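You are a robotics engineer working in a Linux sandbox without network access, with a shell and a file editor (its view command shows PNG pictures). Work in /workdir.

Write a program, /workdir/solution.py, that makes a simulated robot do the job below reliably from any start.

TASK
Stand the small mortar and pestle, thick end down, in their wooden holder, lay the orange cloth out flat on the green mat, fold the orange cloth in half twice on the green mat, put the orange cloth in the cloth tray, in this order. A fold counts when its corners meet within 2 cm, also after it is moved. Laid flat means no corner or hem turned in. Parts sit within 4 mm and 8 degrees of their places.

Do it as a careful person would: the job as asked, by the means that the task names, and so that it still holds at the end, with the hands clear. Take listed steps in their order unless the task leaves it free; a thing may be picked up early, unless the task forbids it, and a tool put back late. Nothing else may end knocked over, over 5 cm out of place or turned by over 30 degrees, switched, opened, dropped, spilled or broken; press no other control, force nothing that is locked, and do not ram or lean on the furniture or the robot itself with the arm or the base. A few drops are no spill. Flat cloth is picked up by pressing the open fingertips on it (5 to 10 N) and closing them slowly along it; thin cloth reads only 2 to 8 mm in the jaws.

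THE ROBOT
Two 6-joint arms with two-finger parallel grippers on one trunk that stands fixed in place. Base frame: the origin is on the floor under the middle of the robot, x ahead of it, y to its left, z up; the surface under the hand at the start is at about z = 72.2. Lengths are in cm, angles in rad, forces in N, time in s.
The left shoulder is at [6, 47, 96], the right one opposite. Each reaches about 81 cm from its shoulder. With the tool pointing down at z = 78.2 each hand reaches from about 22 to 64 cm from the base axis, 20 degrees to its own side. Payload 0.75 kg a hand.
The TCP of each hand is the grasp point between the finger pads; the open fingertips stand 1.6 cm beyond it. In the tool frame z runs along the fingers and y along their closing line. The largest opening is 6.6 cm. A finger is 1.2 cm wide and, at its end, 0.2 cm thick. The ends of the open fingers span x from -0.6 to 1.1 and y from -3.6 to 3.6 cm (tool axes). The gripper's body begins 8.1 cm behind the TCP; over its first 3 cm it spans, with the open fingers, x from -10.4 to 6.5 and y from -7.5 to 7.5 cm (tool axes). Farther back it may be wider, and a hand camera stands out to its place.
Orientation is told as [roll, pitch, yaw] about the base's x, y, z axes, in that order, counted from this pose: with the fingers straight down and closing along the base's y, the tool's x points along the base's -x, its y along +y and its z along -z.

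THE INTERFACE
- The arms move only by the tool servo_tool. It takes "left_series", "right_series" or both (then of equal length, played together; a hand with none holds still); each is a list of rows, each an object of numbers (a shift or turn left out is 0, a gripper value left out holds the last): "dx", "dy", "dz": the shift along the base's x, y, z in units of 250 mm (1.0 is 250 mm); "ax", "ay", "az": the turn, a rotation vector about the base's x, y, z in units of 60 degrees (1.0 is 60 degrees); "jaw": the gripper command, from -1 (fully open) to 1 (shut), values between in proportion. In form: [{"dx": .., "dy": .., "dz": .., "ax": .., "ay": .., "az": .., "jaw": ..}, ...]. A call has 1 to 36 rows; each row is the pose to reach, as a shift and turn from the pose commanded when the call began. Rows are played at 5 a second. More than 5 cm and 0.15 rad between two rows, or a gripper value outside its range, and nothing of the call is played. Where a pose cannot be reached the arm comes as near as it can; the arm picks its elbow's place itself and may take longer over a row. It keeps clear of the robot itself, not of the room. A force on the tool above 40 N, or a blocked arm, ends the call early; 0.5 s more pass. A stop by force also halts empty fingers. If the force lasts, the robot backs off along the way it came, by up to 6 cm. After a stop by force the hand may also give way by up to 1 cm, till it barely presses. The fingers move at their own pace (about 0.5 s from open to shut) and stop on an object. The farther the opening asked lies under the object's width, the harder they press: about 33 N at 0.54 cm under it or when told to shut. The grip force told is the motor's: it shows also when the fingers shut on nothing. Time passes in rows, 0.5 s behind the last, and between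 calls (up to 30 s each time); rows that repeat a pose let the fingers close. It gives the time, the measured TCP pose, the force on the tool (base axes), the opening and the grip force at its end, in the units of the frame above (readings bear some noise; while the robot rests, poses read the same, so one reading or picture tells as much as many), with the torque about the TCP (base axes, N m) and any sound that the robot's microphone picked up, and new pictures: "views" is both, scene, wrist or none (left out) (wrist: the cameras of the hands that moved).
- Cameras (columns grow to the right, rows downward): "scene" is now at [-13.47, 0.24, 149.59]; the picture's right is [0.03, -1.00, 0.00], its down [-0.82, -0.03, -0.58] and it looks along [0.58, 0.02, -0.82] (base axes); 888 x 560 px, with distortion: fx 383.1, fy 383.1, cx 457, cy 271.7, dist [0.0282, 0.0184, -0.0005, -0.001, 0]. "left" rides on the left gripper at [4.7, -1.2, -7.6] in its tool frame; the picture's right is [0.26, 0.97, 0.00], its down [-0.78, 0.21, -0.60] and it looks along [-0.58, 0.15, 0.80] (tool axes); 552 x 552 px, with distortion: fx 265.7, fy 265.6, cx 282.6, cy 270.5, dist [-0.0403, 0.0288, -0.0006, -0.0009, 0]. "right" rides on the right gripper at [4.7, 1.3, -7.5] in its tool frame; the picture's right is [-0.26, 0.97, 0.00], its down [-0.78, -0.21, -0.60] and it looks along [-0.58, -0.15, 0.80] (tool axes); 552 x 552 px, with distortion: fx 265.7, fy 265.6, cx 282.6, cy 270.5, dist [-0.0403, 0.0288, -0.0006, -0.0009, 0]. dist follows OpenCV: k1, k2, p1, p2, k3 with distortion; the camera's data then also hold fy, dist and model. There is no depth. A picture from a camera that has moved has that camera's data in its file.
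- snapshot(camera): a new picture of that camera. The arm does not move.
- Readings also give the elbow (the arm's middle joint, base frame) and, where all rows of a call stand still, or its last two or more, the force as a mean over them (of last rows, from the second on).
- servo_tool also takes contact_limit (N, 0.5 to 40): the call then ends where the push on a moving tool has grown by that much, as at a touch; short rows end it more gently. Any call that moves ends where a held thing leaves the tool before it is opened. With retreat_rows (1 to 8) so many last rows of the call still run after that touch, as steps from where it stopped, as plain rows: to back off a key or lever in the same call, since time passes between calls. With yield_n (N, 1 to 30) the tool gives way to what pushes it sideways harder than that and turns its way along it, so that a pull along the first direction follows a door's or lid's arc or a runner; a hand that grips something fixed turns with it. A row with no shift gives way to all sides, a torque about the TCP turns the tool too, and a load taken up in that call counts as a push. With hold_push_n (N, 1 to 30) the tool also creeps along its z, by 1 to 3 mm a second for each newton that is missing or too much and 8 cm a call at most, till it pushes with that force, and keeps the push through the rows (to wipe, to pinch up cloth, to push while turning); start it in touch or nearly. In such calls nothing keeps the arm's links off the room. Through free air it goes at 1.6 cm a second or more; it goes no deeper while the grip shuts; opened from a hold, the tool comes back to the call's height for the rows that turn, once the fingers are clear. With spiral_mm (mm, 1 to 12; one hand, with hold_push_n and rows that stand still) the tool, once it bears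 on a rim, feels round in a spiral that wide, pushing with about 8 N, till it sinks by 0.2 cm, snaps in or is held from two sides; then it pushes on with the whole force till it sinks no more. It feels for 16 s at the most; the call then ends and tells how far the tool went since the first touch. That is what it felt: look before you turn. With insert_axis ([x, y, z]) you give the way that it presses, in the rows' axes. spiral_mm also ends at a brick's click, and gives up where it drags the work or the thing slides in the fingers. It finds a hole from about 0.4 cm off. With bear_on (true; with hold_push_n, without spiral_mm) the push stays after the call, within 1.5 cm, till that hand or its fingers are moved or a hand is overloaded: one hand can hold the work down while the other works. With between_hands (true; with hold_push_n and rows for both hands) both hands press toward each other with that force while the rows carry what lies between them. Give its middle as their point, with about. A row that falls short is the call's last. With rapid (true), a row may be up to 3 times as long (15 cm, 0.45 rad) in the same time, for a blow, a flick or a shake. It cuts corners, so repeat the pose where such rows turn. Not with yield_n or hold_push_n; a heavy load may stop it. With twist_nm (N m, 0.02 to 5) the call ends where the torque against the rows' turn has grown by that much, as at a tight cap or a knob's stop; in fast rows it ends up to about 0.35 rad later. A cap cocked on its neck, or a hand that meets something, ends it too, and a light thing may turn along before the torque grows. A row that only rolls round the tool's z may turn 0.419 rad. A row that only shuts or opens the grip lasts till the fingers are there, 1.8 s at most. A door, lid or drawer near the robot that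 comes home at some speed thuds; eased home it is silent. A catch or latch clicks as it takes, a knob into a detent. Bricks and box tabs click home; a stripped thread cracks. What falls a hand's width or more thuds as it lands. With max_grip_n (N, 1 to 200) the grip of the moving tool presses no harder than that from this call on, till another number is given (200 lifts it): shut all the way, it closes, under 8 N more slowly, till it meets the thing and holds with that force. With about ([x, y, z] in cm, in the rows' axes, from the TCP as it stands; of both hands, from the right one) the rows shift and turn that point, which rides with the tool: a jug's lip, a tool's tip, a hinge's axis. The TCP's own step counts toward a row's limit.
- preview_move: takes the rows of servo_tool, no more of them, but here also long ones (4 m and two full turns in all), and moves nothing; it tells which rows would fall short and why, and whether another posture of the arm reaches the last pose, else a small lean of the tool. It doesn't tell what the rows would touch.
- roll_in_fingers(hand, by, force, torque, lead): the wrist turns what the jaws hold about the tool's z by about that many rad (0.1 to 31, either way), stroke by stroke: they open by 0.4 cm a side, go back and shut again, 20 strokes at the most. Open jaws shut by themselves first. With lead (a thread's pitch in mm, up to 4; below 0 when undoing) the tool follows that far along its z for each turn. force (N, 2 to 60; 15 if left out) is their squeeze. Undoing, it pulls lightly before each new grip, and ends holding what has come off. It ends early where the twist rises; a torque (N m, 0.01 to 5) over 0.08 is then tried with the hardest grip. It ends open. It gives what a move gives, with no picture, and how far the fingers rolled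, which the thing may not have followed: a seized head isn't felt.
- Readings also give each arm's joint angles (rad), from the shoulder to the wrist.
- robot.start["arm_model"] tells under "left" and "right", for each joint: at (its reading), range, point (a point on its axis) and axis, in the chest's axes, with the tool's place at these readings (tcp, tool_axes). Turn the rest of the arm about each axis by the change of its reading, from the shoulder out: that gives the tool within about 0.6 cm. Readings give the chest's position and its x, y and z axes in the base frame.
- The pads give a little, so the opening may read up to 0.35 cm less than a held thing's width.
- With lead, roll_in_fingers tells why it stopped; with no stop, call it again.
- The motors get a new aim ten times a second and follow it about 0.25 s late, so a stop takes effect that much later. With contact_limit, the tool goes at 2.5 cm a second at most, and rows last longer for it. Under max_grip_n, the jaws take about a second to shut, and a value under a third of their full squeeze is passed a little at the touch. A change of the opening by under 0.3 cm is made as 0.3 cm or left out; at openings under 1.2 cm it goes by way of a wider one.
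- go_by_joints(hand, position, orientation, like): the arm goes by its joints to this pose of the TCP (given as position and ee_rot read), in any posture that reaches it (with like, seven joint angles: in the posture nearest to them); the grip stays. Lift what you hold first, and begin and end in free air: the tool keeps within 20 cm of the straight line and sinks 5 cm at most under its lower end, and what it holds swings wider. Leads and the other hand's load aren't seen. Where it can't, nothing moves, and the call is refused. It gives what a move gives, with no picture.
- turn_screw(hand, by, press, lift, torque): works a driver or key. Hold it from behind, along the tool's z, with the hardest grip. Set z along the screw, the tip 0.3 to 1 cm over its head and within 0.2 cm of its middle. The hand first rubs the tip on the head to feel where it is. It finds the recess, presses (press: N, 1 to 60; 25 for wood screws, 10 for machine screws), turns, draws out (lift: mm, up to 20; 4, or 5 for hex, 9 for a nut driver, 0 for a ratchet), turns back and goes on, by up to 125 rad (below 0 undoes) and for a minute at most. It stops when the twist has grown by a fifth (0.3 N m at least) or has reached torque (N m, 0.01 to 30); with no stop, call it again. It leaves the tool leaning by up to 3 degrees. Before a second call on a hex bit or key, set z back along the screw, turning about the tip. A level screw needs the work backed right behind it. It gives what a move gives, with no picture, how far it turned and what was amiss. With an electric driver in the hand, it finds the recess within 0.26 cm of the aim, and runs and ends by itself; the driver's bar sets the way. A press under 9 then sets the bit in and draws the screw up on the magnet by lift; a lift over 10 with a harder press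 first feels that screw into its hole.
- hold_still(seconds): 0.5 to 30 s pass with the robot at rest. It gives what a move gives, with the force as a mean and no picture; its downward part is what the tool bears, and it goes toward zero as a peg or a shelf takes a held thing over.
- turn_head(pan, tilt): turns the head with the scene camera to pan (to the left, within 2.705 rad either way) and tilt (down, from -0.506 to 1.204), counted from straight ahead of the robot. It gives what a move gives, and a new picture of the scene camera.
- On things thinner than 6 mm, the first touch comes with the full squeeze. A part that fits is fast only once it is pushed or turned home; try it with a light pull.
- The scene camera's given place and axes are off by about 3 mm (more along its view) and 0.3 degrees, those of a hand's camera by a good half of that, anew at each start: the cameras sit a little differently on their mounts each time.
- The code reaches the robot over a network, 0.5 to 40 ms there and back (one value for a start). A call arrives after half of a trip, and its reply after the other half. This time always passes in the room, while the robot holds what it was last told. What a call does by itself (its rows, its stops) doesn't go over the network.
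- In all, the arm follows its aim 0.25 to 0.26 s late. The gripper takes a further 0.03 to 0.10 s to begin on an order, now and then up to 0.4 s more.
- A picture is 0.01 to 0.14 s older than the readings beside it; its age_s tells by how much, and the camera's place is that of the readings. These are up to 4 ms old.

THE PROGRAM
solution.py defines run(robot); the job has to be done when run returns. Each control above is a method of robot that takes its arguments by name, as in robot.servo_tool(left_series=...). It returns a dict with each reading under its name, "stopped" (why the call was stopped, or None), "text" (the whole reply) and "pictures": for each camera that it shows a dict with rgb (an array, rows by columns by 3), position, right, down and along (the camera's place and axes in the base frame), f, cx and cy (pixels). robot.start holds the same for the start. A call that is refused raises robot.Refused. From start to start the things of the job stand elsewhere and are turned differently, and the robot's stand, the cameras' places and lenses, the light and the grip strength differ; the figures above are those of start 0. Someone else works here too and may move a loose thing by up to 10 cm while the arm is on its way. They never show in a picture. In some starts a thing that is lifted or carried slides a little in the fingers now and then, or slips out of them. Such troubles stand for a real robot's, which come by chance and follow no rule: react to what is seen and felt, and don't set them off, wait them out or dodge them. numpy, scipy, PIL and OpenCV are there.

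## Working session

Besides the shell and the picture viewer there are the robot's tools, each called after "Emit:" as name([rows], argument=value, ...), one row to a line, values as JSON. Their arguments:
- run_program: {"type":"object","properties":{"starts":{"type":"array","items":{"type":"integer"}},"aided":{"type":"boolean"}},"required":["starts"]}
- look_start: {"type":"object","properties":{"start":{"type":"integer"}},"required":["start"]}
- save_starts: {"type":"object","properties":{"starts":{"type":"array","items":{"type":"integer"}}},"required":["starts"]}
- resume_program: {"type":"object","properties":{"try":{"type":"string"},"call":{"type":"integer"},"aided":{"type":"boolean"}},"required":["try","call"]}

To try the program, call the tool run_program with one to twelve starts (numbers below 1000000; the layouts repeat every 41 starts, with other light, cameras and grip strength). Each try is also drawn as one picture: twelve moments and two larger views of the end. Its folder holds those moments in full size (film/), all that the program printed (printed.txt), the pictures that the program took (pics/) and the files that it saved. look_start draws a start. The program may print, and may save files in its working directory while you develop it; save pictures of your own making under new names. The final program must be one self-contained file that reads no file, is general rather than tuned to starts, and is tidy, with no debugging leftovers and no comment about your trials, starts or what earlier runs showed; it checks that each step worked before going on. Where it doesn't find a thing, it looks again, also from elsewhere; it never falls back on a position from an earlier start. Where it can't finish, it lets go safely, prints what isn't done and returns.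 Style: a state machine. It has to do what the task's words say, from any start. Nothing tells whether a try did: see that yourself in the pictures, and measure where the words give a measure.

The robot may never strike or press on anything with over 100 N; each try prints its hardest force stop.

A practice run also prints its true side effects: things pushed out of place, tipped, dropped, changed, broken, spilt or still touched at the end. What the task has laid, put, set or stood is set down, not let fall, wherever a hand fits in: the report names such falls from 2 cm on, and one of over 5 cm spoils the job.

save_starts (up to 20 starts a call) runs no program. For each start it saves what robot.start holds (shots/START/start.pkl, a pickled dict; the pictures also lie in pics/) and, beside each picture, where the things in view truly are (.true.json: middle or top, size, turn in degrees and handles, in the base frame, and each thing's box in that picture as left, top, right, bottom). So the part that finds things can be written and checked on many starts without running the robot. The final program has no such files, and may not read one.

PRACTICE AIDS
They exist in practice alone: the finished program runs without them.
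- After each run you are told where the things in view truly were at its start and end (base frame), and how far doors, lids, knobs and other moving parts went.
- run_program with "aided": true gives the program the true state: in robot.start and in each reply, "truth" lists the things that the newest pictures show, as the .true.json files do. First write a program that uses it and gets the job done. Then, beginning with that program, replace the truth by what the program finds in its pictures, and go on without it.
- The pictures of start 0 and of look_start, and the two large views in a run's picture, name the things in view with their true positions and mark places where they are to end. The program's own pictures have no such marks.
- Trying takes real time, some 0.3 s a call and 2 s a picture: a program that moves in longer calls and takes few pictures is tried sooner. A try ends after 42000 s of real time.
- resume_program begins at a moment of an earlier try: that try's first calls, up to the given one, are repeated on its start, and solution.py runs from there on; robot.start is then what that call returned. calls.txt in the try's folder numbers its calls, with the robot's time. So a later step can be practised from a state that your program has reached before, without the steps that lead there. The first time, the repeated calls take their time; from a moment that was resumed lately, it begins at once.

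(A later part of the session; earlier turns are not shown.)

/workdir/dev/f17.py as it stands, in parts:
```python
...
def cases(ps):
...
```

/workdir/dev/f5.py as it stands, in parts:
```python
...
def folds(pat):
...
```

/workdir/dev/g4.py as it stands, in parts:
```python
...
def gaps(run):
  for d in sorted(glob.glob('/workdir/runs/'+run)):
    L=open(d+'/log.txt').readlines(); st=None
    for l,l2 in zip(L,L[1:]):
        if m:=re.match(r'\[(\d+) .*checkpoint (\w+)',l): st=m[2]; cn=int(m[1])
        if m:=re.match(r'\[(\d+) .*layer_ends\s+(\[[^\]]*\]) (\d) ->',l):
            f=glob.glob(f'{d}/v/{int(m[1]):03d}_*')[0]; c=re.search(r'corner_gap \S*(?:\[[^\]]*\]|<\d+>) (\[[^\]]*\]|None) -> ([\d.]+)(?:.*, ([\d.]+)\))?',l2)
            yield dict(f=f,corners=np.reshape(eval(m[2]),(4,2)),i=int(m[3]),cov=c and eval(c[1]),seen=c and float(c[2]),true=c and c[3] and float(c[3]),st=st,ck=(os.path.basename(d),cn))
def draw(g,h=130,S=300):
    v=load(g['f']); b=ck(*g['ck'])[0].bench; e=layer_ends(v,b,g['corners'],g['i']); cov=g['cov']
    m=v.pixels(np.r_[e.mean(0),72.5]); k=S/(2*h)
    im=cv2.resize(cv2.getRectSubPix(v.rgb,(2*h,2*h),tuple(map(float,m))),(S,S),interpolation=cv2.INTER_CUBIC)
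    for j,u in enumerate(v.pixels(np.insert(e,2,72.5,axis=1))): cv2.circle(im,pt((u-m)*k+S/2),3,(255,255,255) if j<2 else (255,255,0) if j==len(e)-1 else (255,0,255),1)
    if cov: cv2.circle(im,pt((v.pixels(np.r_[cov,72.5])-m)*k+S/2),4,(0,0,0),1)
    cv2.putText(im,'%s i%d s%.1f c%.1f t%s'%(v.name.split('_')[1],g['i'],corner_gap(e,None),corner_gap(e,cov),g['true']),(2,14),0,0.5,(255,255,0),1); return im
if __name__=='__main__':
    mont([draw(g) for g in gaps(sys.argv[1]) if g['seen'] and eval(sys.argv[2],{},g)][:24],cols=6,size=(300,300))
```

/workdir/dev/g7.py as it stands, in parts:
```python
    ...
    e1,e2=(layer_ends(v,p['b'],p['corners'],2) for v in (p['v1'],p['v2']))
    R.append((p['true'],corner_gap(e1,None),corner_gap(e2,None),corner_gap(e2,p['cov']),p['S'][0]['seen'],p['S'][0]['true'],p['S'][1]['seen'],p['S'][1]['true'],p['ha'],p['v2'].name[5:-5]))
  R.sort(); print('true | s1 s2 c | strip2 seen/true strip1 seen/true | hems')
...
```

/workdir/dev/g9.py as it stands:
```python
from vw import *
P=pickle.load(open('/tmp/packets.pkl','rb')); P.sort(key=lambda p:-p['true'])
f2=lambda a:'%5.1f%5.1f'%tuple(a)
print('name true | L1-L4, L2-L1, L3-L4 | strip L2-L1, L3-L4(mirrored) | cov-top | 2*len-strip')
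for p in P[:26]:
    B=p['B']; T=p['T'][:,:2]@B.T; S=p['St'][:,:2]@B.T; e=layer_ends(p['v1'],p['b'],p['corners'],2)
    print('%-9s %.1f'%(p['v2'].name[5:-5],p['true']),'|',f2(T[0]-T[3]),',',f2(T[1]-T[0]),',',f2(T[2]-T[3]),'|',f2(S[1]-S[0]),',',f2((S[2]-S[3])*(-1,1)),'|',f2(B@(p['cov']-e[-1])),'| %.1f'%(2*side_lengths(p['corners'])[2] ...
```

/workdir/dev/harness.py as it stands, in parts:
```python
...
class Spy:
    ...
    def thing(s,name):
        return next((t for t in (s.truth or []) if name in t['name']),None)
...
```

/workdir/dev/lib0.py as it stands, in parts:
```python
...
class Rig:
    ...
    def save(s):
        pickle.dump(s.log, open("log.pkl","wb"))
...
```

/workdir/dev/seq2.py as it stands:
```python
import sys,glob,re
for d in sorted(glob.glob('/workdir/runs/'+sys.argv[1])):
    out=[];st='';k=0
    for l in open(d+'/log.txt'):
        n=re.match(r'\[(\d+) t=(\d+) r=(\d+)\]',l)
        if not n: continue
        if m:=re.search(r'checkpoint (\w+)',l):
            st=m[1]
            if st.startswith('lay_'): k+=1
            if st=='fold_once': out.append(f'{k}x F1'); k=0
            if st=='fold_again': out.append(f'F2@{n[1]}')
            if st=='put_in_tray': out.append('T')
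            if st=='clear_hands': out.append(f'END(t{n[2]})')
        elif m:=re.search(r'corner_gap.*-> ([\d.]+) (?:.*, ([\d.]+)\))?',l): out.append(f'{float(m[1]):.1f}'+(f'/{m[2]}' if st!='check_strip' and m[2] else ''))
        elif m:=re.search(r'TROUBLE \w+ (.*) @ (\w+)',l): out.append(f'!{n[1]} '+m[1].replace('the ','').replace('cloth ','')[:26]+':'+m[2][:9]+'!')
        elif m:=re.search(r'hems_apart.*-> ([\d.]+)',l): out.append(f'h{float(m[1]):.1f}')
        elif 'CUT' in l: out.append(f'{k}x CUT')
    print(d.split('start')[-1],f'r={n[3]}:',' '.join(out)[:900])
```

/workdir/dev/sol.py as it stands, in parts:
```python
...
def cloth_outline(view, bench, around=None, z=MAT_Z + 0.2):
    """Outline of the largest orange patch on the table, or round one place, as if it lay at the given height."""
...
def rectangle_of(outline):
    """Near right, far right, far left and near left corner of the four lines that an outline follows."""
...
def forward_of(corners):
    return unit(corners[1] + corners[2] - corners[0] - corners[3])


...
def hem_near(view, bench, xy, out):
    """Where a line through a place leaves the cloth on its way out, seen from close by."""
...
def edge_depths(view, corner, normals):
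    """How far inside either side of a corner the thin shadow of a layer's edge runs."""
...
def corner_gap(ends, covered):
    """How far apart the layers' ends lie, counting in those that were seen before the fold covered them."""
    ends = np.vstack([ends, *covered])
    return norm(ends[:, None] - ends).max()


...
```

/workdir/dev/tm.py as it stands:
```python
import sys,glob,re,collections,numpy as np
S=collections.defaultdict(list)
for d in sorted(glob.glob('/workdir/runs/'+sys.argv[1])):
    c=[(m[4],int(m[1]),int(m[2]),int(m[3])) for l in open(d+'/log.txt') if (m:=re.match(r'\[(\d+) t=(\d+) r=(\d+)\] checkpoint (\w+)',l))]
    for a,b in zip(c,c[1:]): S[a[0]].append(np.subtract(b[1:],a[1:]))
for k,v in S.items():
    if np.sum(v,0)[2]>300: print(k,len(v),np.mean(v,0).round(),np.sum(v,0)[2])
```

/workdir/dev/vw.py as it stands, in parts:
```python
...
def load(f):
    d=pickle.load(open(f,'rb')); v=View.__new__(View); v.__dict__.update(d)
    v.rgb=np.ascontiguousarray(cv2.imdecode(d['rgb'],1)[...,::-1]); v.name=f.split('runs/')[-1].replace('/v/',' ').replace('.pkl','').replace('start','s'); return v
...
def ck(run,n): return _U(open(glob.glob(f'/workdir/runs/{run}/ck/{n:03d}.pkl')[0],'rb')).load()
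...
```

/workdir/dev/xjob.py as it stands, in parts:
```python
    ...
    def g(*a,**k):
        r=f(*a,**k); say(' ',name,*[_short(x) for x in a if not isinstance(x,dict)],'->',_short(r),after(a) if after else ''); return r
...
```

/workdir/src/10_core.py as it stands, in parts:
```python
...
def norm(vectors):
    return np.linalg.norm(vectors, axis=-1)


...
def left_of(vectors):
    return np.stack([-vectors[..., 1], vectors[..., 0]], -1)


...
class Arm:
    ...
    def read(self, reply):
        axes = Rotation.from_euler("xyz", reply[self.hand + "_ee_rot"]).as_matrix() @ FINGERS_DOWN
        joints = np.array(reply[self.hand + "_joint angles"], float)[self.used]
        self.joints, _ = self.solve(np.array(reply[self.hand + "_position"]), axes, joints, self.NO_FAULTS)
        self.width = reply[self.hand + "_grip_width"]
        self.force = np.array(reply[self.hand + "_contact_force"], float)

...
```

Emit:
run_program(starts=[61,62,63,64,65,66,67,68,69,70,140,141], aided=true)

```text
start 61: the program ran to its end; ended at 1005 s after 570 calls; force stops 0; side effects: none; picture: runs/102_start61/film.png
truly, at the start (base frame, cm): small cream mortar middle [24.1, 23.9, 73.7], turned -65.0 degrees; small cream pestle middle [27.2, 35.9, 75.5], turned 177.0 degrees; orange cloth middle [41.9, 26.8, 74.2], its own corners [[48.6, 24.5, 72.1], [41.2, 18.8, 72.1], [41.8, 22.3, 78.5], [40.5, 40.5, 72.1]], 23% lying open; green mat top [36.5, -7.0, 72.2], turned -90.0 degrees; cloth tray top [40.0, -39.5, 72.4], turned -90.0 degrees
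truly, at the end (base frame, cm): small cream mortar middle [23.0, -34.3, 74.5], turned -77.0 degrees; small cream pestle middle [22.8, -43.4, 76.3], turned 179.0 degrees; orange cloth middle [41.1, -38.8, 72.8], its own corners [[34.6, -31.1, 73.2], [34.9, -30.4, 73.5], [34.5, -30.1, 72.8], [34.5, -30.1, 72.5]], 26% lying open; green mat top [36.5, -7.0, 72.2], turned -90.0 degrees; cloth tray top [40.0, -39.5, 72.4], turned -90.0 degrees; wooden mortar holder middle [22.9, -38.6, 73.7], turned -90.0 degrees; cloth tray middle [40.0, -39.5, 73.2], turned -90.0 degrees

start 62: the program ran to its end; ended at 996 s after 554 calls; force stops 0; side effects: none; picture: runs/102_start62/film.png
truly, at the start (base frame, cm): small cream mortar middle [32.0, 36.7, 73.7], turned -96.0 degrees; small cream pestle middle [23.7, 37.1, 75.5], turned -73.0 degrees; orange cloth middle [48.7, 45.0, 74.2], its own corners [[55.9, 42.3, 72.3], [49.0, 36.3, 72.1], [49.4, 40.2, 80.1], [50.8, 58.2, 72.1]], 23% lying open; green mat top [41.5, 8.0, 72.2], turned -90.0 degrees; cloth tray top [45.0, -24.5, 72.4], turned -90.0 degrees; wooden mortar holder middle [28.0, -23.5, 73.7], turned -90.0 degrees; cloth tray middle [45.0, -24.5, 73.2], turned -90.0 degrees
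truly, at the end (base frame, cm): small cream mortar middle [28.0, -19.2, 74.5], turned -96.0 degrees; small cream pestle middle [28.0, -28.3, 76.3], turned -69.0 degrees; orange cloth middle [44.2, -26.1, 72.9], its own corners [[35.4, -19.8, 73.6], [35.7, -19.9, 72.5], [36.0, -19.7, 72.6], [35.8, -19.5, 73.4]], 26% lying open; green mat top [41.5, 8.0, 72.2], turned -90.0 degrees; cloth tray top [45.0, -24.5, 72.4], turned -90.0 degrees; wooden mortar holder middle [28.0, -23.5, 73.7], turned -90.0 degrees; cloth tray middle [45.0, -24.5, 73.2], turned -90.0 degrees

start 63: the program ran to its end; ended at 3057 s after 1533 calls; force stops 0; side effects: none; picture: runs/102_start63/film.png
truly, at the start (base frame, cm): small cream mortar middle [27.4, 37.4, 73.7], turned -82.0 degrees; small cream pestle middle [31.6, 47.9, 75.5], turned 177.0 degrees; orange cloth middle [47.9, 44.7, 74.2], its own corners [[54.5, 42.7, 72.1], [48.3, 34.3, 72.1], [47.2, 45.9, 79.7], [47.5, 57.7, 72.1]], 23% lying open; green mat top [41.5, 8.0, 72.2], turned -90.0 degrees; cloth tray top [45.0, -24.5, 72.4], turned -90.0 degrees; wooden mortar holder middle [28.0, -23.5, 73.7], turned -90.0 degrees; cloth tray middle [45.0, -24.5, 73.2], turned -90.0 degrees
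truly, at the end (base frame, cm): small cream mortar middle [28.0, -19.3, 74.5], turned -85.0 degrees; small cream pestle middle [28.0, -28.4, 76.3], turned 179.0 degrees; orange cloth middle [34.8, 3.7, 72.7], its own corners [[42.9, 10.0, 72.7], [42.0, 11.1, 73.5], [42.9, 11.3, 72.3], [41.6, 10.4, 72.9]], 27% lying open; green mat top [41.5, 8.0, 72.2], turned -90.0 degrees; cloth tray top [45.0, -24.5, 72.4], turned -90.0 degrees; wooden mortar holder middle [28.0, -23.6, 73.7], turned -90.0 degrees; cloth tray middle [45.0, -24.5, 73.2], turned -90.0 degrees

start 64: the program ran to its end; ended at 1063 s after 602 calls; force stops 0; side effects: none; picture: runs/102_start64/film.png
truly, at the start (base frame, cm): small cream mortar middle [23.4, 31.2, 73.7], turned -99.0 degrees; small cream pestle middle [24.2, 42.8, 75.5], turned 47.0 degrees; orange cloth middle [39.4, 36.1, 74.1], its own corners [[46.3, 33.0, 72.1], [38.9, 25.6, 72.1], [33.5, 34.7, 74.4], [41.8, 49.3, 72.1]], 20% lying open; green mat top [36.5, 3.0, 72.2], turned -90.0 degrees; cloth tray top [40.0, -29.5, 72.4], turned -90.0 degrees; wooden mortar holder middle [23.0, -28.5, 73.7], turned -90.0 degrees; cloth tray middle [40.0, -29.5, 73.2], turned -90.0 degrees
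truly, at the end (base frame, cm): small cream mortar middle [22.8, -24.3, 74.5], turned -118.0 degrees; small cream pestle middle [22.9, -33.2, 76.3], turned 39.0 degrees; orange cloth middle [40.3, -30.4, 72.9], its own corners [[33.2, -22.7, 72.5], [33.2, -22.7, 73.1], [33.2, -22.6, 73.3], [32.5, -23.4, 72.9]], 26% lying open; green mat top [36.5, 3.0, 72.2], turned -90.0 degrees; cloth tray top [40.0, -29.6, 72.4], turned -90.0 degrees; wooden mortar holder middle [22.8, -28.5, 73.7], turned -90.0 degrees; cloth tray middle [40.0, -29.6, 73.2], turned -90.0 degrees

start 65: the program ran to its end; ended at 981 s after 570 calls; force stops 0; side effects: none; picture: runs/102_start65/film.png
truly, at the start (base frame, cm): small cream mortar middle [26.5, 34.6, 73.7], turned -98.0 degrees; small cream pestle middle [31.6, 43.9, 75.5], turned 171.0 degrees; orange cloth middle [44.3, 43.6, 74.3], its own corners [[50.4, 43.7, 72.6], [44.3, 34.5, 72.1], [38.8, 43.2, 73.4], [43.5, 56.9, 72.1]], 20% lying open; green mat top [41.5, 8.0, 72.2], turned -90.0 degrees; cloth tray top [45.0, -24.5, 72.4], turned -90.0 degrees; wooden mortar holder middle [28.0, -23.5, 73.7], turned -90.0 degrees; cloth tray middle [45.0, -24.5, 73.2], turned -90.0 degrees
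truly, at the end (base frame, cm): small cream mortar middle [28.1, -19.0, 74.5], turned -89.0 degrees; small cream pestle middle [28.1, -28.0, 76.3], turned 173.0 degrees; orange cloth middle [44.7, -26.1, 72.9], its own corners [[35.9, -20.0, 73.5], [36.3, -20.1, 72.5], [36.5, -19.8, 72.8], [36.3, -19.5, 73.2]], 26% lying open; green mat top [41.5, 8.0, 72.2], turned -90.0 degrees; cloth tray top [45.0, -24.5, 72.4], turned -90.0 degrees; wooden mortar holder middle [28.1, -23.2, 73.7], turned -90.0 degrees; cloth tray middle [45.0, -24.5, 73.2], turned -90.0 degrees

start 66: the program ran to its end; ended at 3135 s after 1567 calls; force stops 0; side effects: none; picture: runs/102_start66/film.png
truly, at the start (base frame, cm): small cream mortar middle [22.4, 32.0, 73.7], turned -85.0 degrees; small cream pestle middle [27.9, 29.2, 75.5], turned 91.0 degrees; orange cloth middle [40.1, 38.3, 74.0], its own corners [[45.6, 35.0, 72.1], [37.1, 31.1, 72.1], [50.0, 36.7, 74.7], [42.9, 52.0, 72.1]], 27% lying open; green mat top [36.5, 3.0, 72.2], turned -90.0 degrees; cloth tray top [40.0, -29.5, 72.4], turned -90.0 degrees; wooden mortar holder middle [23.0, -28.5, 73.7], turned -90.0 degrees; cloth tray middle [40.0, -29.5, 73.2], turned -90.0 degrees
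truly, at the end (base frame, cm): small cream mortar middle [23.2, -24.3, 74.5], turned -88.0 degrees; small cream pestle middle [23.2, -33.3, 76.3], turned 91.0 degrees; orange cloth middle [40.3, -0.3, 72.4], its own corners [[57.4, -14.6, 72.3], [27.0, -16.7, 73.9], [23.7, 13.8, 72.3], [54.7, 16.8, 72.3]], 99% lying open; green mat top [36.5, 3.0, 72.2], turned -90.0 degrees; cloth tray top [40.0, -29.5, 72.4], turned -90.0 degrees; wooden mortar holder middle [23.2, -28.5, 73.7], turned -90.0 degrees; cloth tray middle [40.0, -29.5, 73.2], turned -90.0 degrees

start 67: the program ran to its end; ended at 3067 s after 1549 calls; force stops 0; side effects: none; picture: runs/102_start67/film.png
truly, at the start (base frame, cm): small cream mortar middle [30.4, 38.4, 73.7], turned -175.0 degrees; small cream pestle middle [36.5, 48.8, 75.5], turned 119.0 degrees; orange cloth middle [45.7, 37.7, 74.0], its own corners [[51.0, 32.7, 72.9], [42.3, 31.0, 72.1], [45.5, 35.7, 80.7], [52.6, 50.1, 72.1]], 24% lying open; green mat top [41.5, 3.0, 72.2], turned -90.0 degrees; cloth tray top [45.0, -29.5, 72.4], turned -90.0 degrees; wooden mortar holder middle [28.0, -28.5, 73.7], turned -90.0 degrees; cloth tray middle [45.0, -29.5, 73.2], turned -90.0 degrees
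truly, at the end (base frame, cm): small cream mortar middle [27.9, -24.2, 74.5], turned -179.0 degrees; small cream pestle middle [28.0, -33.0, 76.3], turned 119.0 degrees; orange cloth middle [34.4, 1.1, 72.7], its own corners [[41.8, 16.0, 72.3], [41.4, 15.9, 72.5], [42.3, -12.8, 72.9], [40.9, -14.9, 72.3]], 49% lying open; green mat top [41.5, 3.0, 72.2], turned -90.0 degrees; cloth tray top [47.0, -30.3, 72.4], turned -93.0 degrees; wooden mortar holder middle [28.0, -28.3, 73.7], turned -90.0 degrees; cloth tray middle [47.0, -30.3, 73.2], turned -93.0 degrees

start 68: the program ran to its end; ended at 3131 s after 1513 calls; force stops 0; side effects: none; picture: runs/102_start68/film.png
truly, at the start (base frame, cm): small cream mortar middle [29.4, 37.3, 73.7], turned -62.0 degrees; small cream pestle middle [24.2, 47.9, 75.5], turned 59.0 degrees; orange cloth middle [46.8, 40.9, 74.4], its own corners [[53.6, 37.8, 72.6], [46.1, 33.1, 72.1], [43.5, 36.6, 76.5], [49.0, 53.4, 72.1]], 20% lying open; green mat top [41.5, 8.0, 72.2], turned -90.0 degrees; cloth tray top [45.0, -24.5, 72.4], turned -90.0 degrees; wooden mortar holder middle [28.0, -23.5, 73.7], turned -90.0 degrees; cloth tray middle [45.0, -24.5, 73.2], turned -90.0 degrees
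truly, at the end (base frame, cm): small cream mortar middle [28.1, -19.2, 74.5], turned -61.0 degrees; small cream pestle middle [27.9, -28.3, 76.3], turned 105.0 degrees; orange cloth middle [47.7, 21.3, 72.8], its own corners [[34.6, 10.8, 72.3], [38.9, 16.0, 72.3], [49.5, 38.7, 72.3], [48.1, 37.7, 72.1]], 45% lying open; green mat top [41.5, 8.0, 72.2], turned -90.0 degrees; cloth tray top [45.0, -24.5, 72.4], turned -90.0 degrees; wooden mortar holder middle [28.0, -23.5, 73.7], turned -91.0 degrees; cloth tray middle [45.0, -24.5, 73.2], turned -90.0 degrees

start 69: the program ran to its end; ended at 592 s after 378 calls; force stops 0; side effects: none; picture: runs/102_start69/film.png
truly, at the start (base frame, cm): small cream mortar middle [24.0, 21.6, 73.7], turned 74.0 degrees; small cream pestle middle [30.7, 38.6, 75.5], turned -105.0 degrees; orange cloth middle [41.3, 28.0, 74.2], its own corners [[47.6, 24.4, 72.1], [39.8, 19.8, 72.1], [38.5, 30.0, 77.9], [43.3, 41.9, 72.1]], 22% lying open; green mat top [36.5, -7.0, 72.2], turned -90.0 degrees; cloth tray top [40.0, -39.5, 72.4], turned -90.0 degrees; leaflet middle [71.1, -4.0, 85.3], turned 90.0 degrees; cloth tray middle [40.0, -39.5, 73.2], turned -90.0 degrees; wooden mortar holder middle [23.0, -38.5, 73.7], turned -90.0 degrees
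truly, at the end (base frame, cm): small cream mortar middle [23.0, -34.3, 74.5], turned 75.0 degrees; small cream pestle middle [23.0, -43.3, 76.3], turned -105.0 degrees; orange cloth middle [40.2, -40.2, 72.8], its own corners [[33.9, -32.5, 73.4], [32.9, -31.8, 72.9], [33.5, -32.0, 72.9], [34.1, -31.5, 73.0]], 27% lying open; green mat top [36.5, -7.0, 72.2], turned -90.0 degrees; cloth tray top [40.0, -39.5, 72.4], turned -90.0 degrees; wooden mortar holder middle [23.0, -38.5, 73.7], turned -90.0 degrees; cloth tray middle [40.0, -39.5, 73.2], turned -90.0 degrees

start 70: the program ran to its end; ended at 3126 s after 1551 calls; force stops 0; side effects: none; picture: runs/102_start70/film.png
truly, at the start (base frame, cm): small cream mortar middle [30.8, 37.9, 73.7], turned -80.0 degrees; small cream pestle middle [25.8, 45.3, 75.5], turned -67.0 degrees; orange cloth middle [44.9, 42.1, 74.1], its own corners [[51.0, 38.2, 72.1], [42.0, 34.8, 72.1], [40.7, 42.4, 78.9], [50.4, 54.6, 72.2]], 21% lying open; green mat top [41.5, 8.0, 72.2], turned -90.0 degrees; cloth tray top [45.0, -24.5, 72.4], turned -90.0 degrees; wooden mortar holder middle [28.0, -23.5, 73.7], turned -90.0 degrees; cloth tray middle [45.0, -24.5, 73.2], turned -90.0 degrees
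truly, at the end (base frame, cm): small cream mortar middle [28.3, -19.2, 74.5], turned -83.0 degrees; small cream pestle middle [28.2, -28.4, 76.3], turned -65.0 degrees; orange cloth middle [45.0, -25.8, 72.8], its own corners [[36.8, -19.3, 73.5], [37.0, -18.7, 73.8], [36.9, -18.9, 72.7], [36.6, -18.9, 72.5]], 26% lying open; green mat top [41.5, 8.0, 72.2], turned -90.0 degrees; cloth tray top [45.0, -24.5, 72.4], turned -90.0 degrees; wooden mortar holder middle [28.3, -23.5, 73.7], turned -91.0 degrees; cloth tray middle [45.0, -24.5, 73.2], turned -90.0 degrees

start 140: the program ran to its end; ended at 2093 s after 1058 calls; force stops 0; side effects: none; picture: runs/102_start140/film.png
truly, at the start (base frame, cm): small cream mortar middle [29.1, 37.8, 73.7], turned -100.0 degrees; small cream pestle middle [25.2, 54.1, 75.5], turned -85.0 degrees; orange cloth middle [40.6, 41.1, 74.1], its own corners [[46.8, 39.7, 73.5], [39.7, 32.9, 72.1], [35.5, 37.2, 75.1], [46.0, 52.9, 72.1]], 20% lying open; green mat top [41.5, 8.0, 72.2], turned -90.0 degrees; cloth tray top [45.0, -24.5, 72.4], turned -90.0 degrees; wooden mortar holder middle [28.0, -23.5, 73.7], turned -90.0 degrees; cloth tray middle [45.0, -24.5, 73.2], turned -90.0 degrees
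truly, at the end (base frame, cm): small cream mortar middle [28.1, -19.4, 74.5], turned -100.0 degrees; small cream pestle middle [27.9, -28.4, 76.3], turned -86.0 degrees; orange cloth middle [44.5, -26.6, 72.9], its own corners [[35.9, -20.2, 73.2], [36.3, -20.7, 73.0], [36.1, -20.4, 72.5], [35.9, -20.0, 73.4]], 25% lying open; green mat top [41.5, 8.0, 72.2], turned -90.0 degrees; cloth tray top [45.0, -24.5, 72.4], turned -90.0 degrees; wooden mortar holder middle [28.0, -23.7, 73.7], turned -91.0 degrees; cloth tray middle [45.0, -24.5, 73.2], turned -90.0 degrees

start 141: the program ran to its end; ended at 2172 s after 1146 calls; force stops 0; side effects: none; picture: runs/102_start141/film.png
truly, at the start (base frame, cm): small cream mortar middle [25.4, 37.5, 73.7], turned -101.0 degrees; small cream pestle middle [34.4, 40.6, 75.5], turned -80.0 degrees; orange cloth middle [45.5, 44.4, 74.1], its own corners [[50.1, 38.9, 72.1], [41.6, 37.5, 72.1], [41.4, 41.5, 75.8], [53.2, 55.1, 72.1]], 20% lying open; green mat top [41.5, 8.0, 72.2], turned -90.0 degrees; cloth tray top [45.0, -24.5, 72.4], turned -90.0 degrees; wooden mortar holder middle [28.0, -23.5, 73.7], turned -90.0 degrees; cloth tray middle [45.0, -24.5, 73.2], turned -90.0 degrees
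truly, at the end (base frame, cm): small cream mortar middle [28.0, -19.2, 74.5], turned -101.0 degrees; small cream pestle middle [28.0, -28.3, 76.3], turned -82.0 degrees; orange cloth middle [45.0, -25.4, 72.9], its own corners [[36.7, -18.1, 73.0], [36.3, -19.1, 73.6], [36.9, -19.1, 72.5], [36.9, -19.7, 73.0]], 26% lying open; green mat top [41.5, 8.0, 72.2], turned -90.0 degrees; cloth tray top [45.0, -24.5, 72.4], turned -90.0 degrees; wooden mortar holder middle [28.0, -23.5, 73.7], turned -90.0 degrees; cloth tray middle [45.0, -24.5, 73.2], turned -90.0 degrees
```

```bash
cd /workdir; python3 dev/seq2.py '102*' | cut -c1-700; cd dev; python3 tm.py '102*' | tail -25
```

```text
140 r=6607: !253 slipped out of fingers:lay_from_! 9x F1 1.0 2.1 7x F1 2.4 6x F1 2.8 1x F1 0.9 1.2 F2@786 h0.4 !816 one layer of was left behi:fold_agai! 2x F1 2.5 3x F1 1.1 1.5 F2@963 h1.1 0.7/0.9 1.3/0.9 T 0.3/1.0 END(t2090)
141 r=6325: !262 is not where it was:spread! !270 is not where it was:draw_out! !279 is not where it was:draw_out! 8x F1 1.1 1.2 F2@408 h0.6 !441 slipped out of fingers:fold_agai! !599 is not where it was:spread! 8x F1 1.2 0.9 F2@749 h1.0 3.0/2.2 2x F1 1.0 0.7 F2@882 h0.8 1.4/1.5 1.7/1.5 T !952 there is no room to take c:put_in_tr! 3x F1 0.9 1.3 F2@1046 h1.1 1.2/1.8 1.1/1.8 T 1.4/1.6 END(t2168)
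61 r=3198: 9x F1 1.6 1x F1 0.8 0.5 F2@474 h0.9 1.4/1.2 1.0/1.2 T 1.6/1.2 END(t1002)
62 r=3567: !290 there is no room to take c:draw_out! 15x F1 0.8 0.8 F2@459 h0.6 1.1/1.1 0.9/1.1 T 0.8/1.2 END(t993)
63 r=9127: !46 mortar is not where it was:relay_pie! 7x F1 1.0 1.0 F2@399 h1.1 1.8/1.8 4x F1 1.1 1.0 F2@579 h1.1 3.1/3.0 5x F1 1.3 1.6 F2@825 h0.9 2.7/1.9 2x F1 1.3 1.5 F2@974 h0.9 1.8/2.0 3x F1 3.0 13x F1 0.7 0.4 F2@1470 h1.1 2.4/1.7 0x CUT
64 r=3587: 5x F1 2.2 6x F1 0.9 0.4 F2@509 h0.8 1.4/1.3 1.7/1.3 T 1.3/1.1 END(t1060)
65 r=3046: !71 mortar is not where it was:seat_piec! !249 there is no room to take c:spread! 5x F1 1.4 0.9 F2@330 h1.2 2.2/1.9 3x F1 1.2 0.4 F2@474 h1.2 1.4/1.2 0.9/1.2 T 0.9/1.1 END(t978)
66 r=9080: !77 mortar is not where it was:seat_piec! 2x F1 2.4 !321 there is no room to take c:spread! !394 there is no room to take c:spread! 17x F1 0.9 1.1 F2@763 h1.1 2.1/2.5 5x F1 1.5 1.1 F2@997 h1.6 !1027 layers of slid apart:fold_agai! 5x F1 1.2 1.3 F2@1183 h1.4 !1213 layers of slid apart:fold_agai! 4x F1 0.8 3.5 1x F1 1.9 6x CUT
67 r=9146: 4x F1 1.0 1.1 F2@296 h2.1 !328 layers of slid apart:fold_agai! 2x F1 1.4 1.0 F2@394 h1.6 !424 layers of slid apart:fold_agai! 4x F1 1.1 0.8 F2@530 h0.9 4.6/4.3 3x F1 0.8 1.0 F2@688 h0.6 1.7/1.3 4x F1 1.0 1.9 4x F1 1.0 2.1 6x F1 2.9 2x F1 2.3 2x F1 0.8 0.8 F2@1371 h0.7 1.0/1.3 1.3/1.3 T 2.1/1.7 !1473 there is no room to take c:spread! 3x F1 0.7 2.8 0x CUT
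68 r=9281: 18x F1 1.8 8x F1 2.0 6x F1 3.4 8x F1 0.7 1.8 8x F1 2.5 3x F1 0.5 0.6 F2@1477 h2.0 !1503 layers of slid apart:fold_agai! 1x CUT
69 r=1691: 3x F1 0.6 0.9 F2@285 h1.0 1.4/1.1 1.1/1.1 T 1.8/1.3 END(t589)
70 r=9202: 4x F1 2.5 7x F1 2.1 1x F1 1.3 1.0 F2@524 h2.3 !556 layers of slid apart:fold_agai! 3x F1 1.9 16x F1 2.1 1x F1 1.1 3.2 3x F1 1.4 3.9 3x F1 1.1 0.8 F2@1454 h0.5 1.0/1.0 1.1/1.0 T 0.9/1.4 END(t3123)
set_up 12 [27. 32. 51.] 607
find_piece 64 [5. 7. 9.] 594
relay_piece 25 [21. 24. 29.] 726
seat_piece 27 [32. 31. 40.] 1090
judge_cloth 414 [2. 4. 7.] 2794
draw_out 63 [ 6. 14. 51.] 3238
lay_from_tip 69 [ 5. 15. 64.] 4424
spread 313 [ 7. 15. 53.] 16589
lay_from_side 225 [ 6. 15. 73.] 16365
recover 22 [ 3.  7. 15.] 339
smooth 100 [12. 26. 59.] 5934
centre_on_mat 90 [2. 4. 8.] 701
fold_once 54 [ 18.  31. 114.] 6172
check_strip 54 [20. 45. 78.] 4198
fold_again 28 [ 38.  61. 239.] 6693
check_packet 20 [20. 44. 75.] 1508
put_in_tray 10 [ 17.  39. 142.] 1422
```

```bash
cd /workdir/dev && cat e37.py | cut -c1-220; cat > f21.py <<'E'
from f5 import *
f=lambda v:'(%s)'%' '.join('%4.1f'%x for x in v)
print('final(x y z) | held-hand | drag iron x | bottom moved | seen err vs then')
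A=[]
for c in folds(sys.argv[1]):
    if c['var']=='f2': continue
    for k in range(2):
        t,b=c['top'][k],c['bot'][k]; I=c['ironed']; s=c['seen'][0][k]
        r=np.r_[k,I[t]-I[b],c['held'][t]-c['hands'][k][:3],(c['free']-c['held'])[t,0],(I-c['free'])[t,0],(I-c['look1'])[b,:2],(s-c['look1'][b,:2]) if s else (9,9)]; A.append(r)
        if np.linalg.norm(r[1:3])>1.45: print(c['id'],'LR'[k],f(r[1:4]),f(r[4:7]),f(r[7:9]),f(r[9:11]),f(r[11:13]))
A=np.array(A)
for k in range(2): print('LR'[k],np.median(A[A[:,0]==k,1:],0),'\n ',A[A[:,0]==k,1:].std(0))
E
python3 f21.py '102*'
```

```text
def tc(tag): say('TC',tag,ctruth(SPY) and ctruth(SPY)[0])
_fold=Job.fold; _so=slip_out; _tn=tip_near; _fg=Job.iron_corners
def _fold2(self,pinches,ahead):
    say('VAR','f%d'%pinches[0].layers); SPY.seen=[]; _fold(self,pinches,ahead)
def tip_near(*a):
    r=_tn(*a)
    if len(a)>3 and a[3]==6.0:
        SPY.seen.append(r)
        if len(SPY.seen)==2: say('SEEN',_short(SPY.seen)); tc('look1')
    return r
def slip_out(rig,way):
    tc('look2'); tc('held'); say('HANDS',_short([a.measured() for a in rig.arms.values()]))
    _so(rig,way); tc('free')
def _fg2(self,*w):
    r=_fg(self,*w); tc('ironed'); return r
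Job.fold=_fold2; Job.iron_corners=_fg2
_watch('gauge_holds',lambda a:('OVER',[round(float(p.overhang),2) for p in a[2]])); _watch('hems_apart'); _watch('take_pleat')
final(x y z) | held-hand | drag iron x | bottom moved | seen err vs then
140@700 L ( 2.1 -1.7  0.0) ( 1.0  1.4  0.5) ( 0.8  2.7) ( 0.1  0.1) ( 0.1  0.1)
140@849 L (-2.1 -0.2  0.2) ( 1.4  1.2  0.8) ( 0.8  0.1) ( 1.9 -0.5) (-0.5  0.1)
140@849 R (-1.6  0.3  0.7) ( 0.9 -2.0  0.2) ( 0.9 -0.2) ( 0.1 -0.1) (-0.2  0.5)
66@735 R ( 1.1 -1.2  0.2) ( 0.1 -0.3  0.0) ( 1.9  0.4) ( 0.4  0.6) ( 0.4 -1.3)
66@139 L (-1.7  0.5  0.9) ( 0.4  2.0  0.8) ( 0.7  0.3) ( 1.2  0.0) ( 0.2 -0.1)
67@996 R ( 1.5 -0.8  0.5) ( 0.5 -1.9  0.4) ( 1.4  0.5) ( 0.3  0.3) ( 1.1 -1.2)
67@114 L ( 2.4 -1.2  0.6) ( 0.1  1.4  0.5) ( 2.7  0.4) (-0.1  0.2) ( 1.5  0.1)
67@126 L ( 1.7 -0.9  0.4) ( 0.6  1.6  0.8) ( 1.8  0.7) ( 0.0  0.4) ( 0.8  0.2)
67@152 R ( 1.4  2.1  0.6) ( 0.4 -2.2  0.7) ( 2.2  0.6) ( 0.0  0.0) (-0.2  0.2)
68@562 R ( 0.5  1.4  0.6) ( 1.3 -1.5  0.5) ( 1.3  0.2) ( 0.0 -0.6) (-0.4  0.9)
68@920 R (-0.7  1.9  0.1) ( 1.8 -1.8  1.0) ( 2.7 -0.2) ( 1.0  0.4) (-0.7  0.3)
68@131 R ( 2.1  1.6 -0.1) ( 1.5 -1.8  0.9) ( 2.3  0.2) ( 0.2  0.0) ( 1.4  0.2)
70@266 L (-1.6 -0.7  1.2) (-0.7 -0.0 -0.8) ( 1.0  1.0) (-0.4 -0.1) (-0.4  0.1)
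70@451 L ( 2.1 -0.7 -0.7) ( 1.2  1.6  0.7) (-2.1  4.8) ( 0.1  0.3) ( 0.4  0.7)
70@497 L (-1.5  0.4  0.8) ( 1.1  2.2  1.3) ( 0.3  0.0) ( 0.3 -0.2) (-0.3  0.1)
70@133 R ( 2.8  0.3  0.0) ( 0.9 -1.6  0.3) ( 2.3  0.0) (-0.3  0.1) ( 1.5  0.4)
L [-0.3 -0.2  0.2  1.   1.3  0.7  0.8  0.1  0.1  0.   0.3  0.1] 
  [0.9 0.5 0.5 0.6 0.6 0.5 0.7 0.8 0.5 0.3 0.6 0.4]
R [-0.3  0.3  0.4  0.8 -1.4  0.6  1.  -0.1  0.   0.1  0.2 -0. ] 
  [0.8 0.6 0.5 0.5 0.6 0.5 0.6 0.4 0.4 0.2 0.6 0.4]
```

```bash
cd /workdir/dev && grep -h corner_gap ../runs/102_start66/log.txt | head -3 | cut -c1-250; python3 - <<'E'
import re
s=open('g4.py').read()
s=s.replace("cov=c and eval(c[1])","cov=c and (eval(c[1]) or [None])[0]").replace("(\\[[^\\]]*\\]|None) ->","(\\[\\[?[^\\]]*\\]?\\]|None) ->").replace("corner_gap(e,None),corner_gap(e,cov)","corner_gap(e,[]),corner_gap(e,[cov] if cov else [])")
s=s.replace("g['true']),(2,14)","'%.1f'%planar(v,g)),(2,14)").replace("def draw(","def planar(v,g):\n    T=np.array(thing(v,'orange cloth')['own_corners'])[:,:2]\n    if g['st']=='check_strip': T=T[np.argsort(norm(T-g['corners'][g['i']]))[:2]]\n    return norm(T[:,None]-T).max()\ndef draw(")
s=s.replace("eval(sys.argv[2],{},g)","eval(sys.argv[2],{'pl':lambda g=g:planar(load(g['f']),g)},g)")
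open('g4.py','w').write(s)
E
python3 g4.py '102*' "seen>1.55 and seen-pl()>0.45 and not(st=='check_packet' and i==1)"
```

```text
[287 t=392 r=975]   corner_gap [40.17, 16.24, 41.36, 14.77, 41.22, 14.12, 41.03, 15.22, 39.56, 15.07] [[40.99, 16.17]] -> 2.36 ([(1, 0, -0.6, 0.7, 0.3), (2, 3, 0.6, -0.7, 0.2)], 1.0)
[758 t=1417 r=4377]   corner_gap [41.98, 15.22, 42.16, 15.09, 41.49, 14.51] [[42.02, 14.84]] -> 0.89 ([(1, 2, -0.4, -0.6, 0.3), (0, 3, 1.1, -1.2, 0.2)], 1.6)
[762 t=1426 r=4386]   corner_gap [40.5, -15.33, 40.28, -15.44, 40.61, -14.37, 40.47, -15.08] [[40.29, -15.47]] -> 1.15 ([(1, 2, -0.4, -0.6, 0.3), (0, 3, 1.1, -1.2, 0.2)], 1.6)
```

View /tmp/m.png

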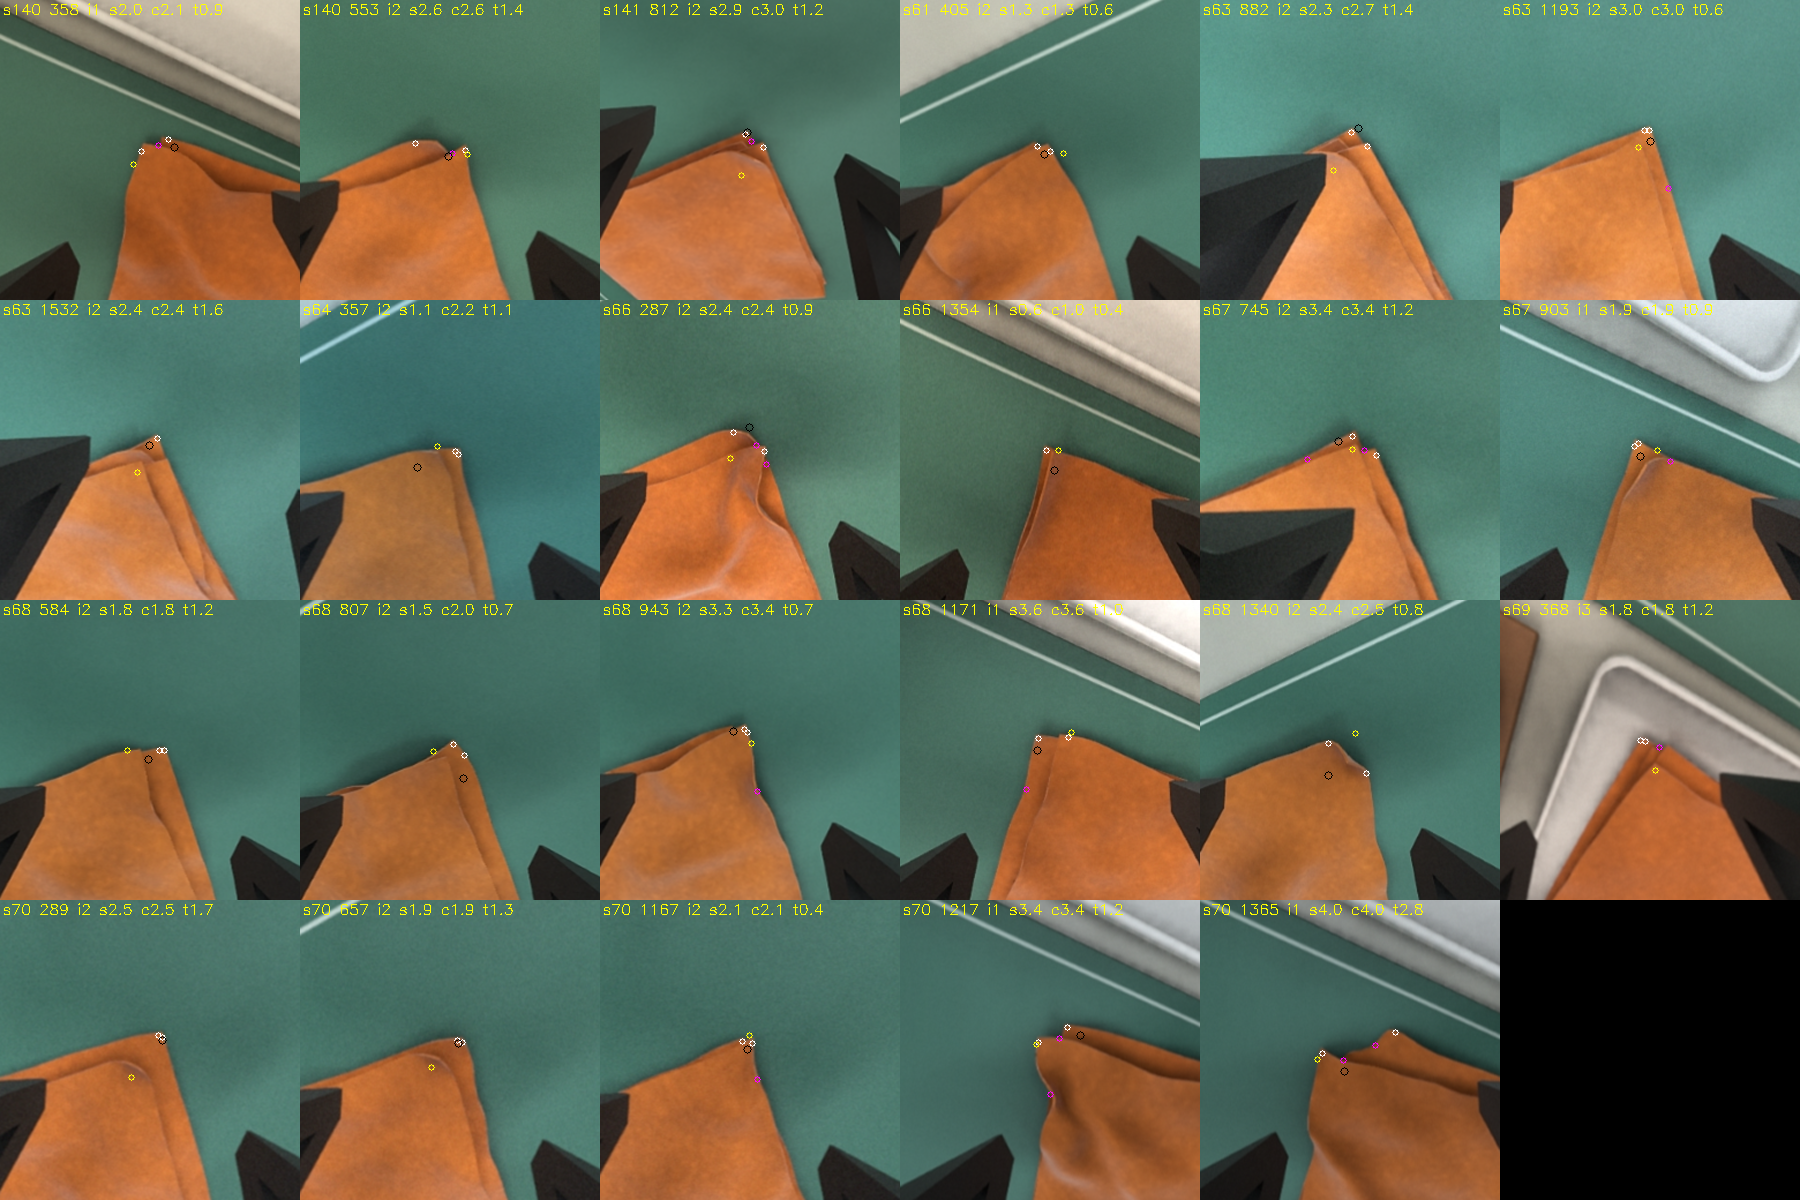

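```bash
cd /workdir/dev && sed -i 's/corner_gap(e1,None)/corner_gap(e1,[])/; s/corner_gap(e2,None)/corner_gap(e2,[])/' g7.py && python3 g8.py '102*' && python3 g9.py | head -13; cat f17.py | cut -c1-240 | head -30; cat f19.py | cut -c1-240
```

```text
name true | L1-L4, L2-L1, L3-L4 | strip L2-L1, L3-L4(mirrored) | cov-top | 2*len-strip
67 590    4.3 |  -0.2  0.9 ,  -1.2  1.2 ,   1.4 -1.1 |  -0.2  0.4 ,   0.4 -0.4 |   0.7  0.5 | 3.5
63 643    3.0 |  -0.7  1.2 ,  -0.2 -0.3 ,   0.6 -1.5 |  -0.1 -0.3 ,   0.2 -0.8 |   0.3  1.3 | -0.3
66 821    2.5 |  -2.1 -1.2 ,   1.4  1.2 ,   0.1 -0.5 |   1.5  1.1 ,  -0.4 -0.5 |   0.2  0.2 | 1.2
141 812   2.2 |  -0.1  0.8 ,  -0.4 -0.3 ,   0.5 -0.0 |  -0.5 -0.2 ,  -0.5 -0.0 |   0.8  1.8 | -0.1
63 1032   2.0 |   1.2 -0.7 ,  -0.3 -1.0 ,   0.9 -1.0 |  -0.6 -1.3 ,   0.3 -0.6 |   0.8  0.5 | 0.6
65 388    1.9 |   0.0  1.0 ,  -0.6 -0.5 ,   0.9 -0.5 |  -0.6 -0.4 ,   0.6 -1.0 |  -0.3  1.1 | 1.4
63 882    1.9 |   0.8  0.5 ,  -0.7 -0.1 ,   1.3 -0.3 |  -1.0 -0.3 ,   0.6 -0.7 |   1.6  1.2 | -0.5
141 1109  1.8 |  -0.3 -0.8 ,  -0.8  0.3 ,   0.8 -0.6 |  -1.2  0.0 ,   0.1 -0.2 |   0.0 -0.6 | 0.3
63 457    1.8 |  -0.3  0.2 ,  -0.4 -0.7 ,   0.6 -1.3 |  -0.4 -0.5 ,   0.0 -0.9 |   0.4  0.6 | 1.0
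63 1532   1.7 |   1.3  0.9 ,  -0.9 -0.2 ,   1.3 -0.3 |  -0.3 -0.3 ,   0.1 -0.0 |   1.1  1.2 | -0.2
141 937   1.5 |   0.8 -0.7 ,  -0.3 -0.2 ,   0.3 -0.1 |  -0.4 -0.3 ,  -0.5  0.3 |   0.2 -0.3 | 0.6
67 1430   1.3 |  -0.0  0.7 ,   0.1 -0.3 ,   0.1 -0.6 |  -0.1 -0.3 ,  -0.2 -0.7 |   0.4  0.8 | -0.0
from vw import *
import re
f=lambda v:'(%s)'%' '.join('%4.1f'%x for x in v)
def cases(ps):
 for p in ps:
  for d in sorted(glob.glob('/workdir/runs/'+p)):
    L=open(d+'/log.txt').readlines()
    cks=[(int(m[1]),m[2]) for l in L if (m:=re.match(r'\[(\d+) .*checkpoint (\w+)',l))]
    for k,(n,s) in enumerate(cks[:-1]):
        if s=='fold_again':
            fs=sorted((int(os.path.basename(fn).split('_')[0]),fn) for fn in glob.glob(d+'/v/*.pkl'))
            yield d,n,cks[k+1][1],[load(fn) for i,fn in fs if n<i<=cks[k+1][0]]
if __name__=='__main__':
  for d,n,nxt,V in cases(sys.argv[1:]):
    try: job,_=ck(os.path.basename(d),n)
    except Exception as e: print(d,e); continue
    b=job.bench
    R=[v for v in V if 'right' in v.name]; 
    if not R: continue
    sc=[v for v in V[:V.index(R[0])] if 'scene' in v.name]
    o=cloth_outline(sc[-1],b) if sc else job.outline
    c=rectangle_of(o); ah=forward_of(c); al=left_of(ah)
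    tip=tip_near(R[0],b,c[0])
    lift=[v for v in V if 'left' in v.name and v.hands['right'][1]<1 and v.hands['left'][1]>3]
    if not lift or tip is None: continue
    t0=tip_near(lift[0],b,c[3]); t=t0; out=[]
    T=np.array(thing(R[0],'orange cloth')['own_corners']); a,bb=sorted(np.argsort(T[:,0])[:2],key=lambda i:T[i,2])
    for v in lift:
        t=tip_near(v,b,t); 
        if t is None: break
from f17 import *
ims=[]
for d,n,nxt,V in cases(sys.argv[2:]):
    H=[v for v in V if 'left' in v.name and v.hands['right'][1]<2 and v.hands['left'][1]<2]
    k=int(sys.argv[1])
    if len(H)<=k: continue
    v=H[k]; im=v.rgb.copy()
    X=np.array(thing(v,'orange cloth')['own_corners'])
    for i,u in enumerate(v.pixels(X)): cv2.circle(im,pt(u),3,[(255,0,0),(0,0,255),(255,255,255),(255,0,255)][i],1)
    im=cv2.resize(im[60:360,170:470],(400,400),interpolation=cv2.INTER_CUBIC)
    a,b=np.argsort(norm(X-v.hands['left'][0][:3]))[:2]
    cv2.putText(im,v.name[4:-5]+' '+f(X[a]-X[b]),(4,390),0,0.7,(255,255,0),2); ims.append(im)
mont(ims,cols=6,size=(315,315))
```

```bash
cd /workdir/dev && cat > f22.py <<'E'
from f17 import *
R=[]; keep=[]
for d,n,nxt,V in cases(sys.argv[1:]):
    if nxt!='check_packet': continue
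    H=[v for v in V if 'left' in v.name and v.hands['right'][1]<2 and v.hands['left'][1]<2]
    job,_=ck(os.path.basename(d),n); b=job.bench
    Rv=[v for v in V if 'right' in v.name]; sc=[v for v in V[:V.index(Rv[0])] if 'scene' in v.name]
    c=rectangle_of(cloth_outline(sc[-1],b) if sc else job.outline); ah=forward_of(c); al=left_of(ah); B=np.array([ah,al])
    v=H[0]; fing=v.hands['left'][0][:2]; 
    if v.hands['left'][0][2]>76: continue
    L=open(d+'/log.txt').read()
    def nxtlog(tag): return next(eval(m[2]) for m in re.finditer(r'\[(\d+) .*'+tag+r' (.*)',L) if int(m[1])>n)
    I=np.array(nxtlog('TC ironed')); Hd=np.array(nxtlog('TC held')); Fr=np.array(nxtlog('TC free')); hands=np.array(nxtlog('HANDS')); seen=nxtlog('SEEN')[0]; L1=np.array(nxtlog('TC look1'))
    T=np.array(thing(v,'orange cloth')['own_corners']); o=np.argsort(T[:,0]); top,bot=o[:2],o[2:]
    try: side=hem_near(v,b,fing+2*al+3*ah,al)
    except Trouble: continue
    ha=edge_depths(v,side,np.array([al,-ah]))[0]
    m=lambda A,k:B@A[k,:2].mean(0)
    R.append([*(m(I,top)-m(I,bot)),(side-fing)@al,ha,*(m(T,top)-B@fing),*(m(Hd,top)-B@hands[0,:2]),*(m(I,top)-m(Hd,top)),*(B@(hands[0,:2]-seen)),*(B@seen-m(L1,bot)),*(m(L1,bot)-m(I,bot)),int(os.path.basename(d)[:3])])
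    keep.append((d,n))
np.save('/tmp/f22.npy',R); pickle.dump(keep,open('/tmp/f22.pkl','wb'))
E
python3 f22.py '098*' '101*' '102*'; python3 - <<'E'
import numpy as np
np.set_printoptions(precision=2,suppress=True,linewidth=200)
R=np.load('/tmp/f22.npy'); R=R[np.hypot(R[:,0],R[:,1])<2.6]; print(len(R))
N='ex ey side ha gx gy hx hy dragx dragy aimx aimy seenx seeny movx movy'.split()
for k,n in enumerate(N): print(n,'%.2f %.2f corr ex %.2f ey %.2f side %.2f'%(R[:,k].mean(),R[:,k].std(),*np.corrcoef(R[:,[k,0,1,2]].T)[0,1:]))
print([R[R[:,-1]==r,:2].mean(0) for r in (98,101,102)])
E
```

```text
73
ex 0.17 0.62 corr ex 1.00 ey -0.46 side -0.31
ey -0.03 0.74 corr ex -0.46 ey 1.00 side 0.69
side 3.56 0.48 corr ex -0.31 ey 0.69 side 1.00
ha 0.86 0.61 corr ex -0.12 ey -0.09 side 0.14
gx -0.07 0.54 corr ex 0.12 ey -0.03 side 0.01
gy 2.80 0.62 corr ex -0.30 ey 0.79 side 0.78
hx 1.55 0.51 corr ex 0.20 ey 0.00 side 0.04
hy 3.14 0.63 corr ex -0.23 ey 0.74 side 0.71
dragx 0.70 0.49 corr ex 0.20 ey -0.49 side -0.37
dragy -0.14 0.31 corr ex -0.29 ey 0.27 side 0.05
aimx -2.17 0.46 corr ex 0.44 ey -0.02 side 0.09
aimy -3.72 0.11 corr ex -0.05 ey 0.11 side -0.03
seenx 0.46 0.46 corr ex -0.04 ey 0.03 side -0.05
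seeny 0.20 0.29 corr ex -0.17 ey 0.36 side 0.11
movx -0.37 0.56 corr ex 0.42 ey -0.10 side -0.09
movy 0.47 0.24 corr ex -0.22 ey 0.30 side 0.05
[array([ 0.23, -0.61]), array([0.12, 0.14]), array([ 0.29, -0.21])]
```

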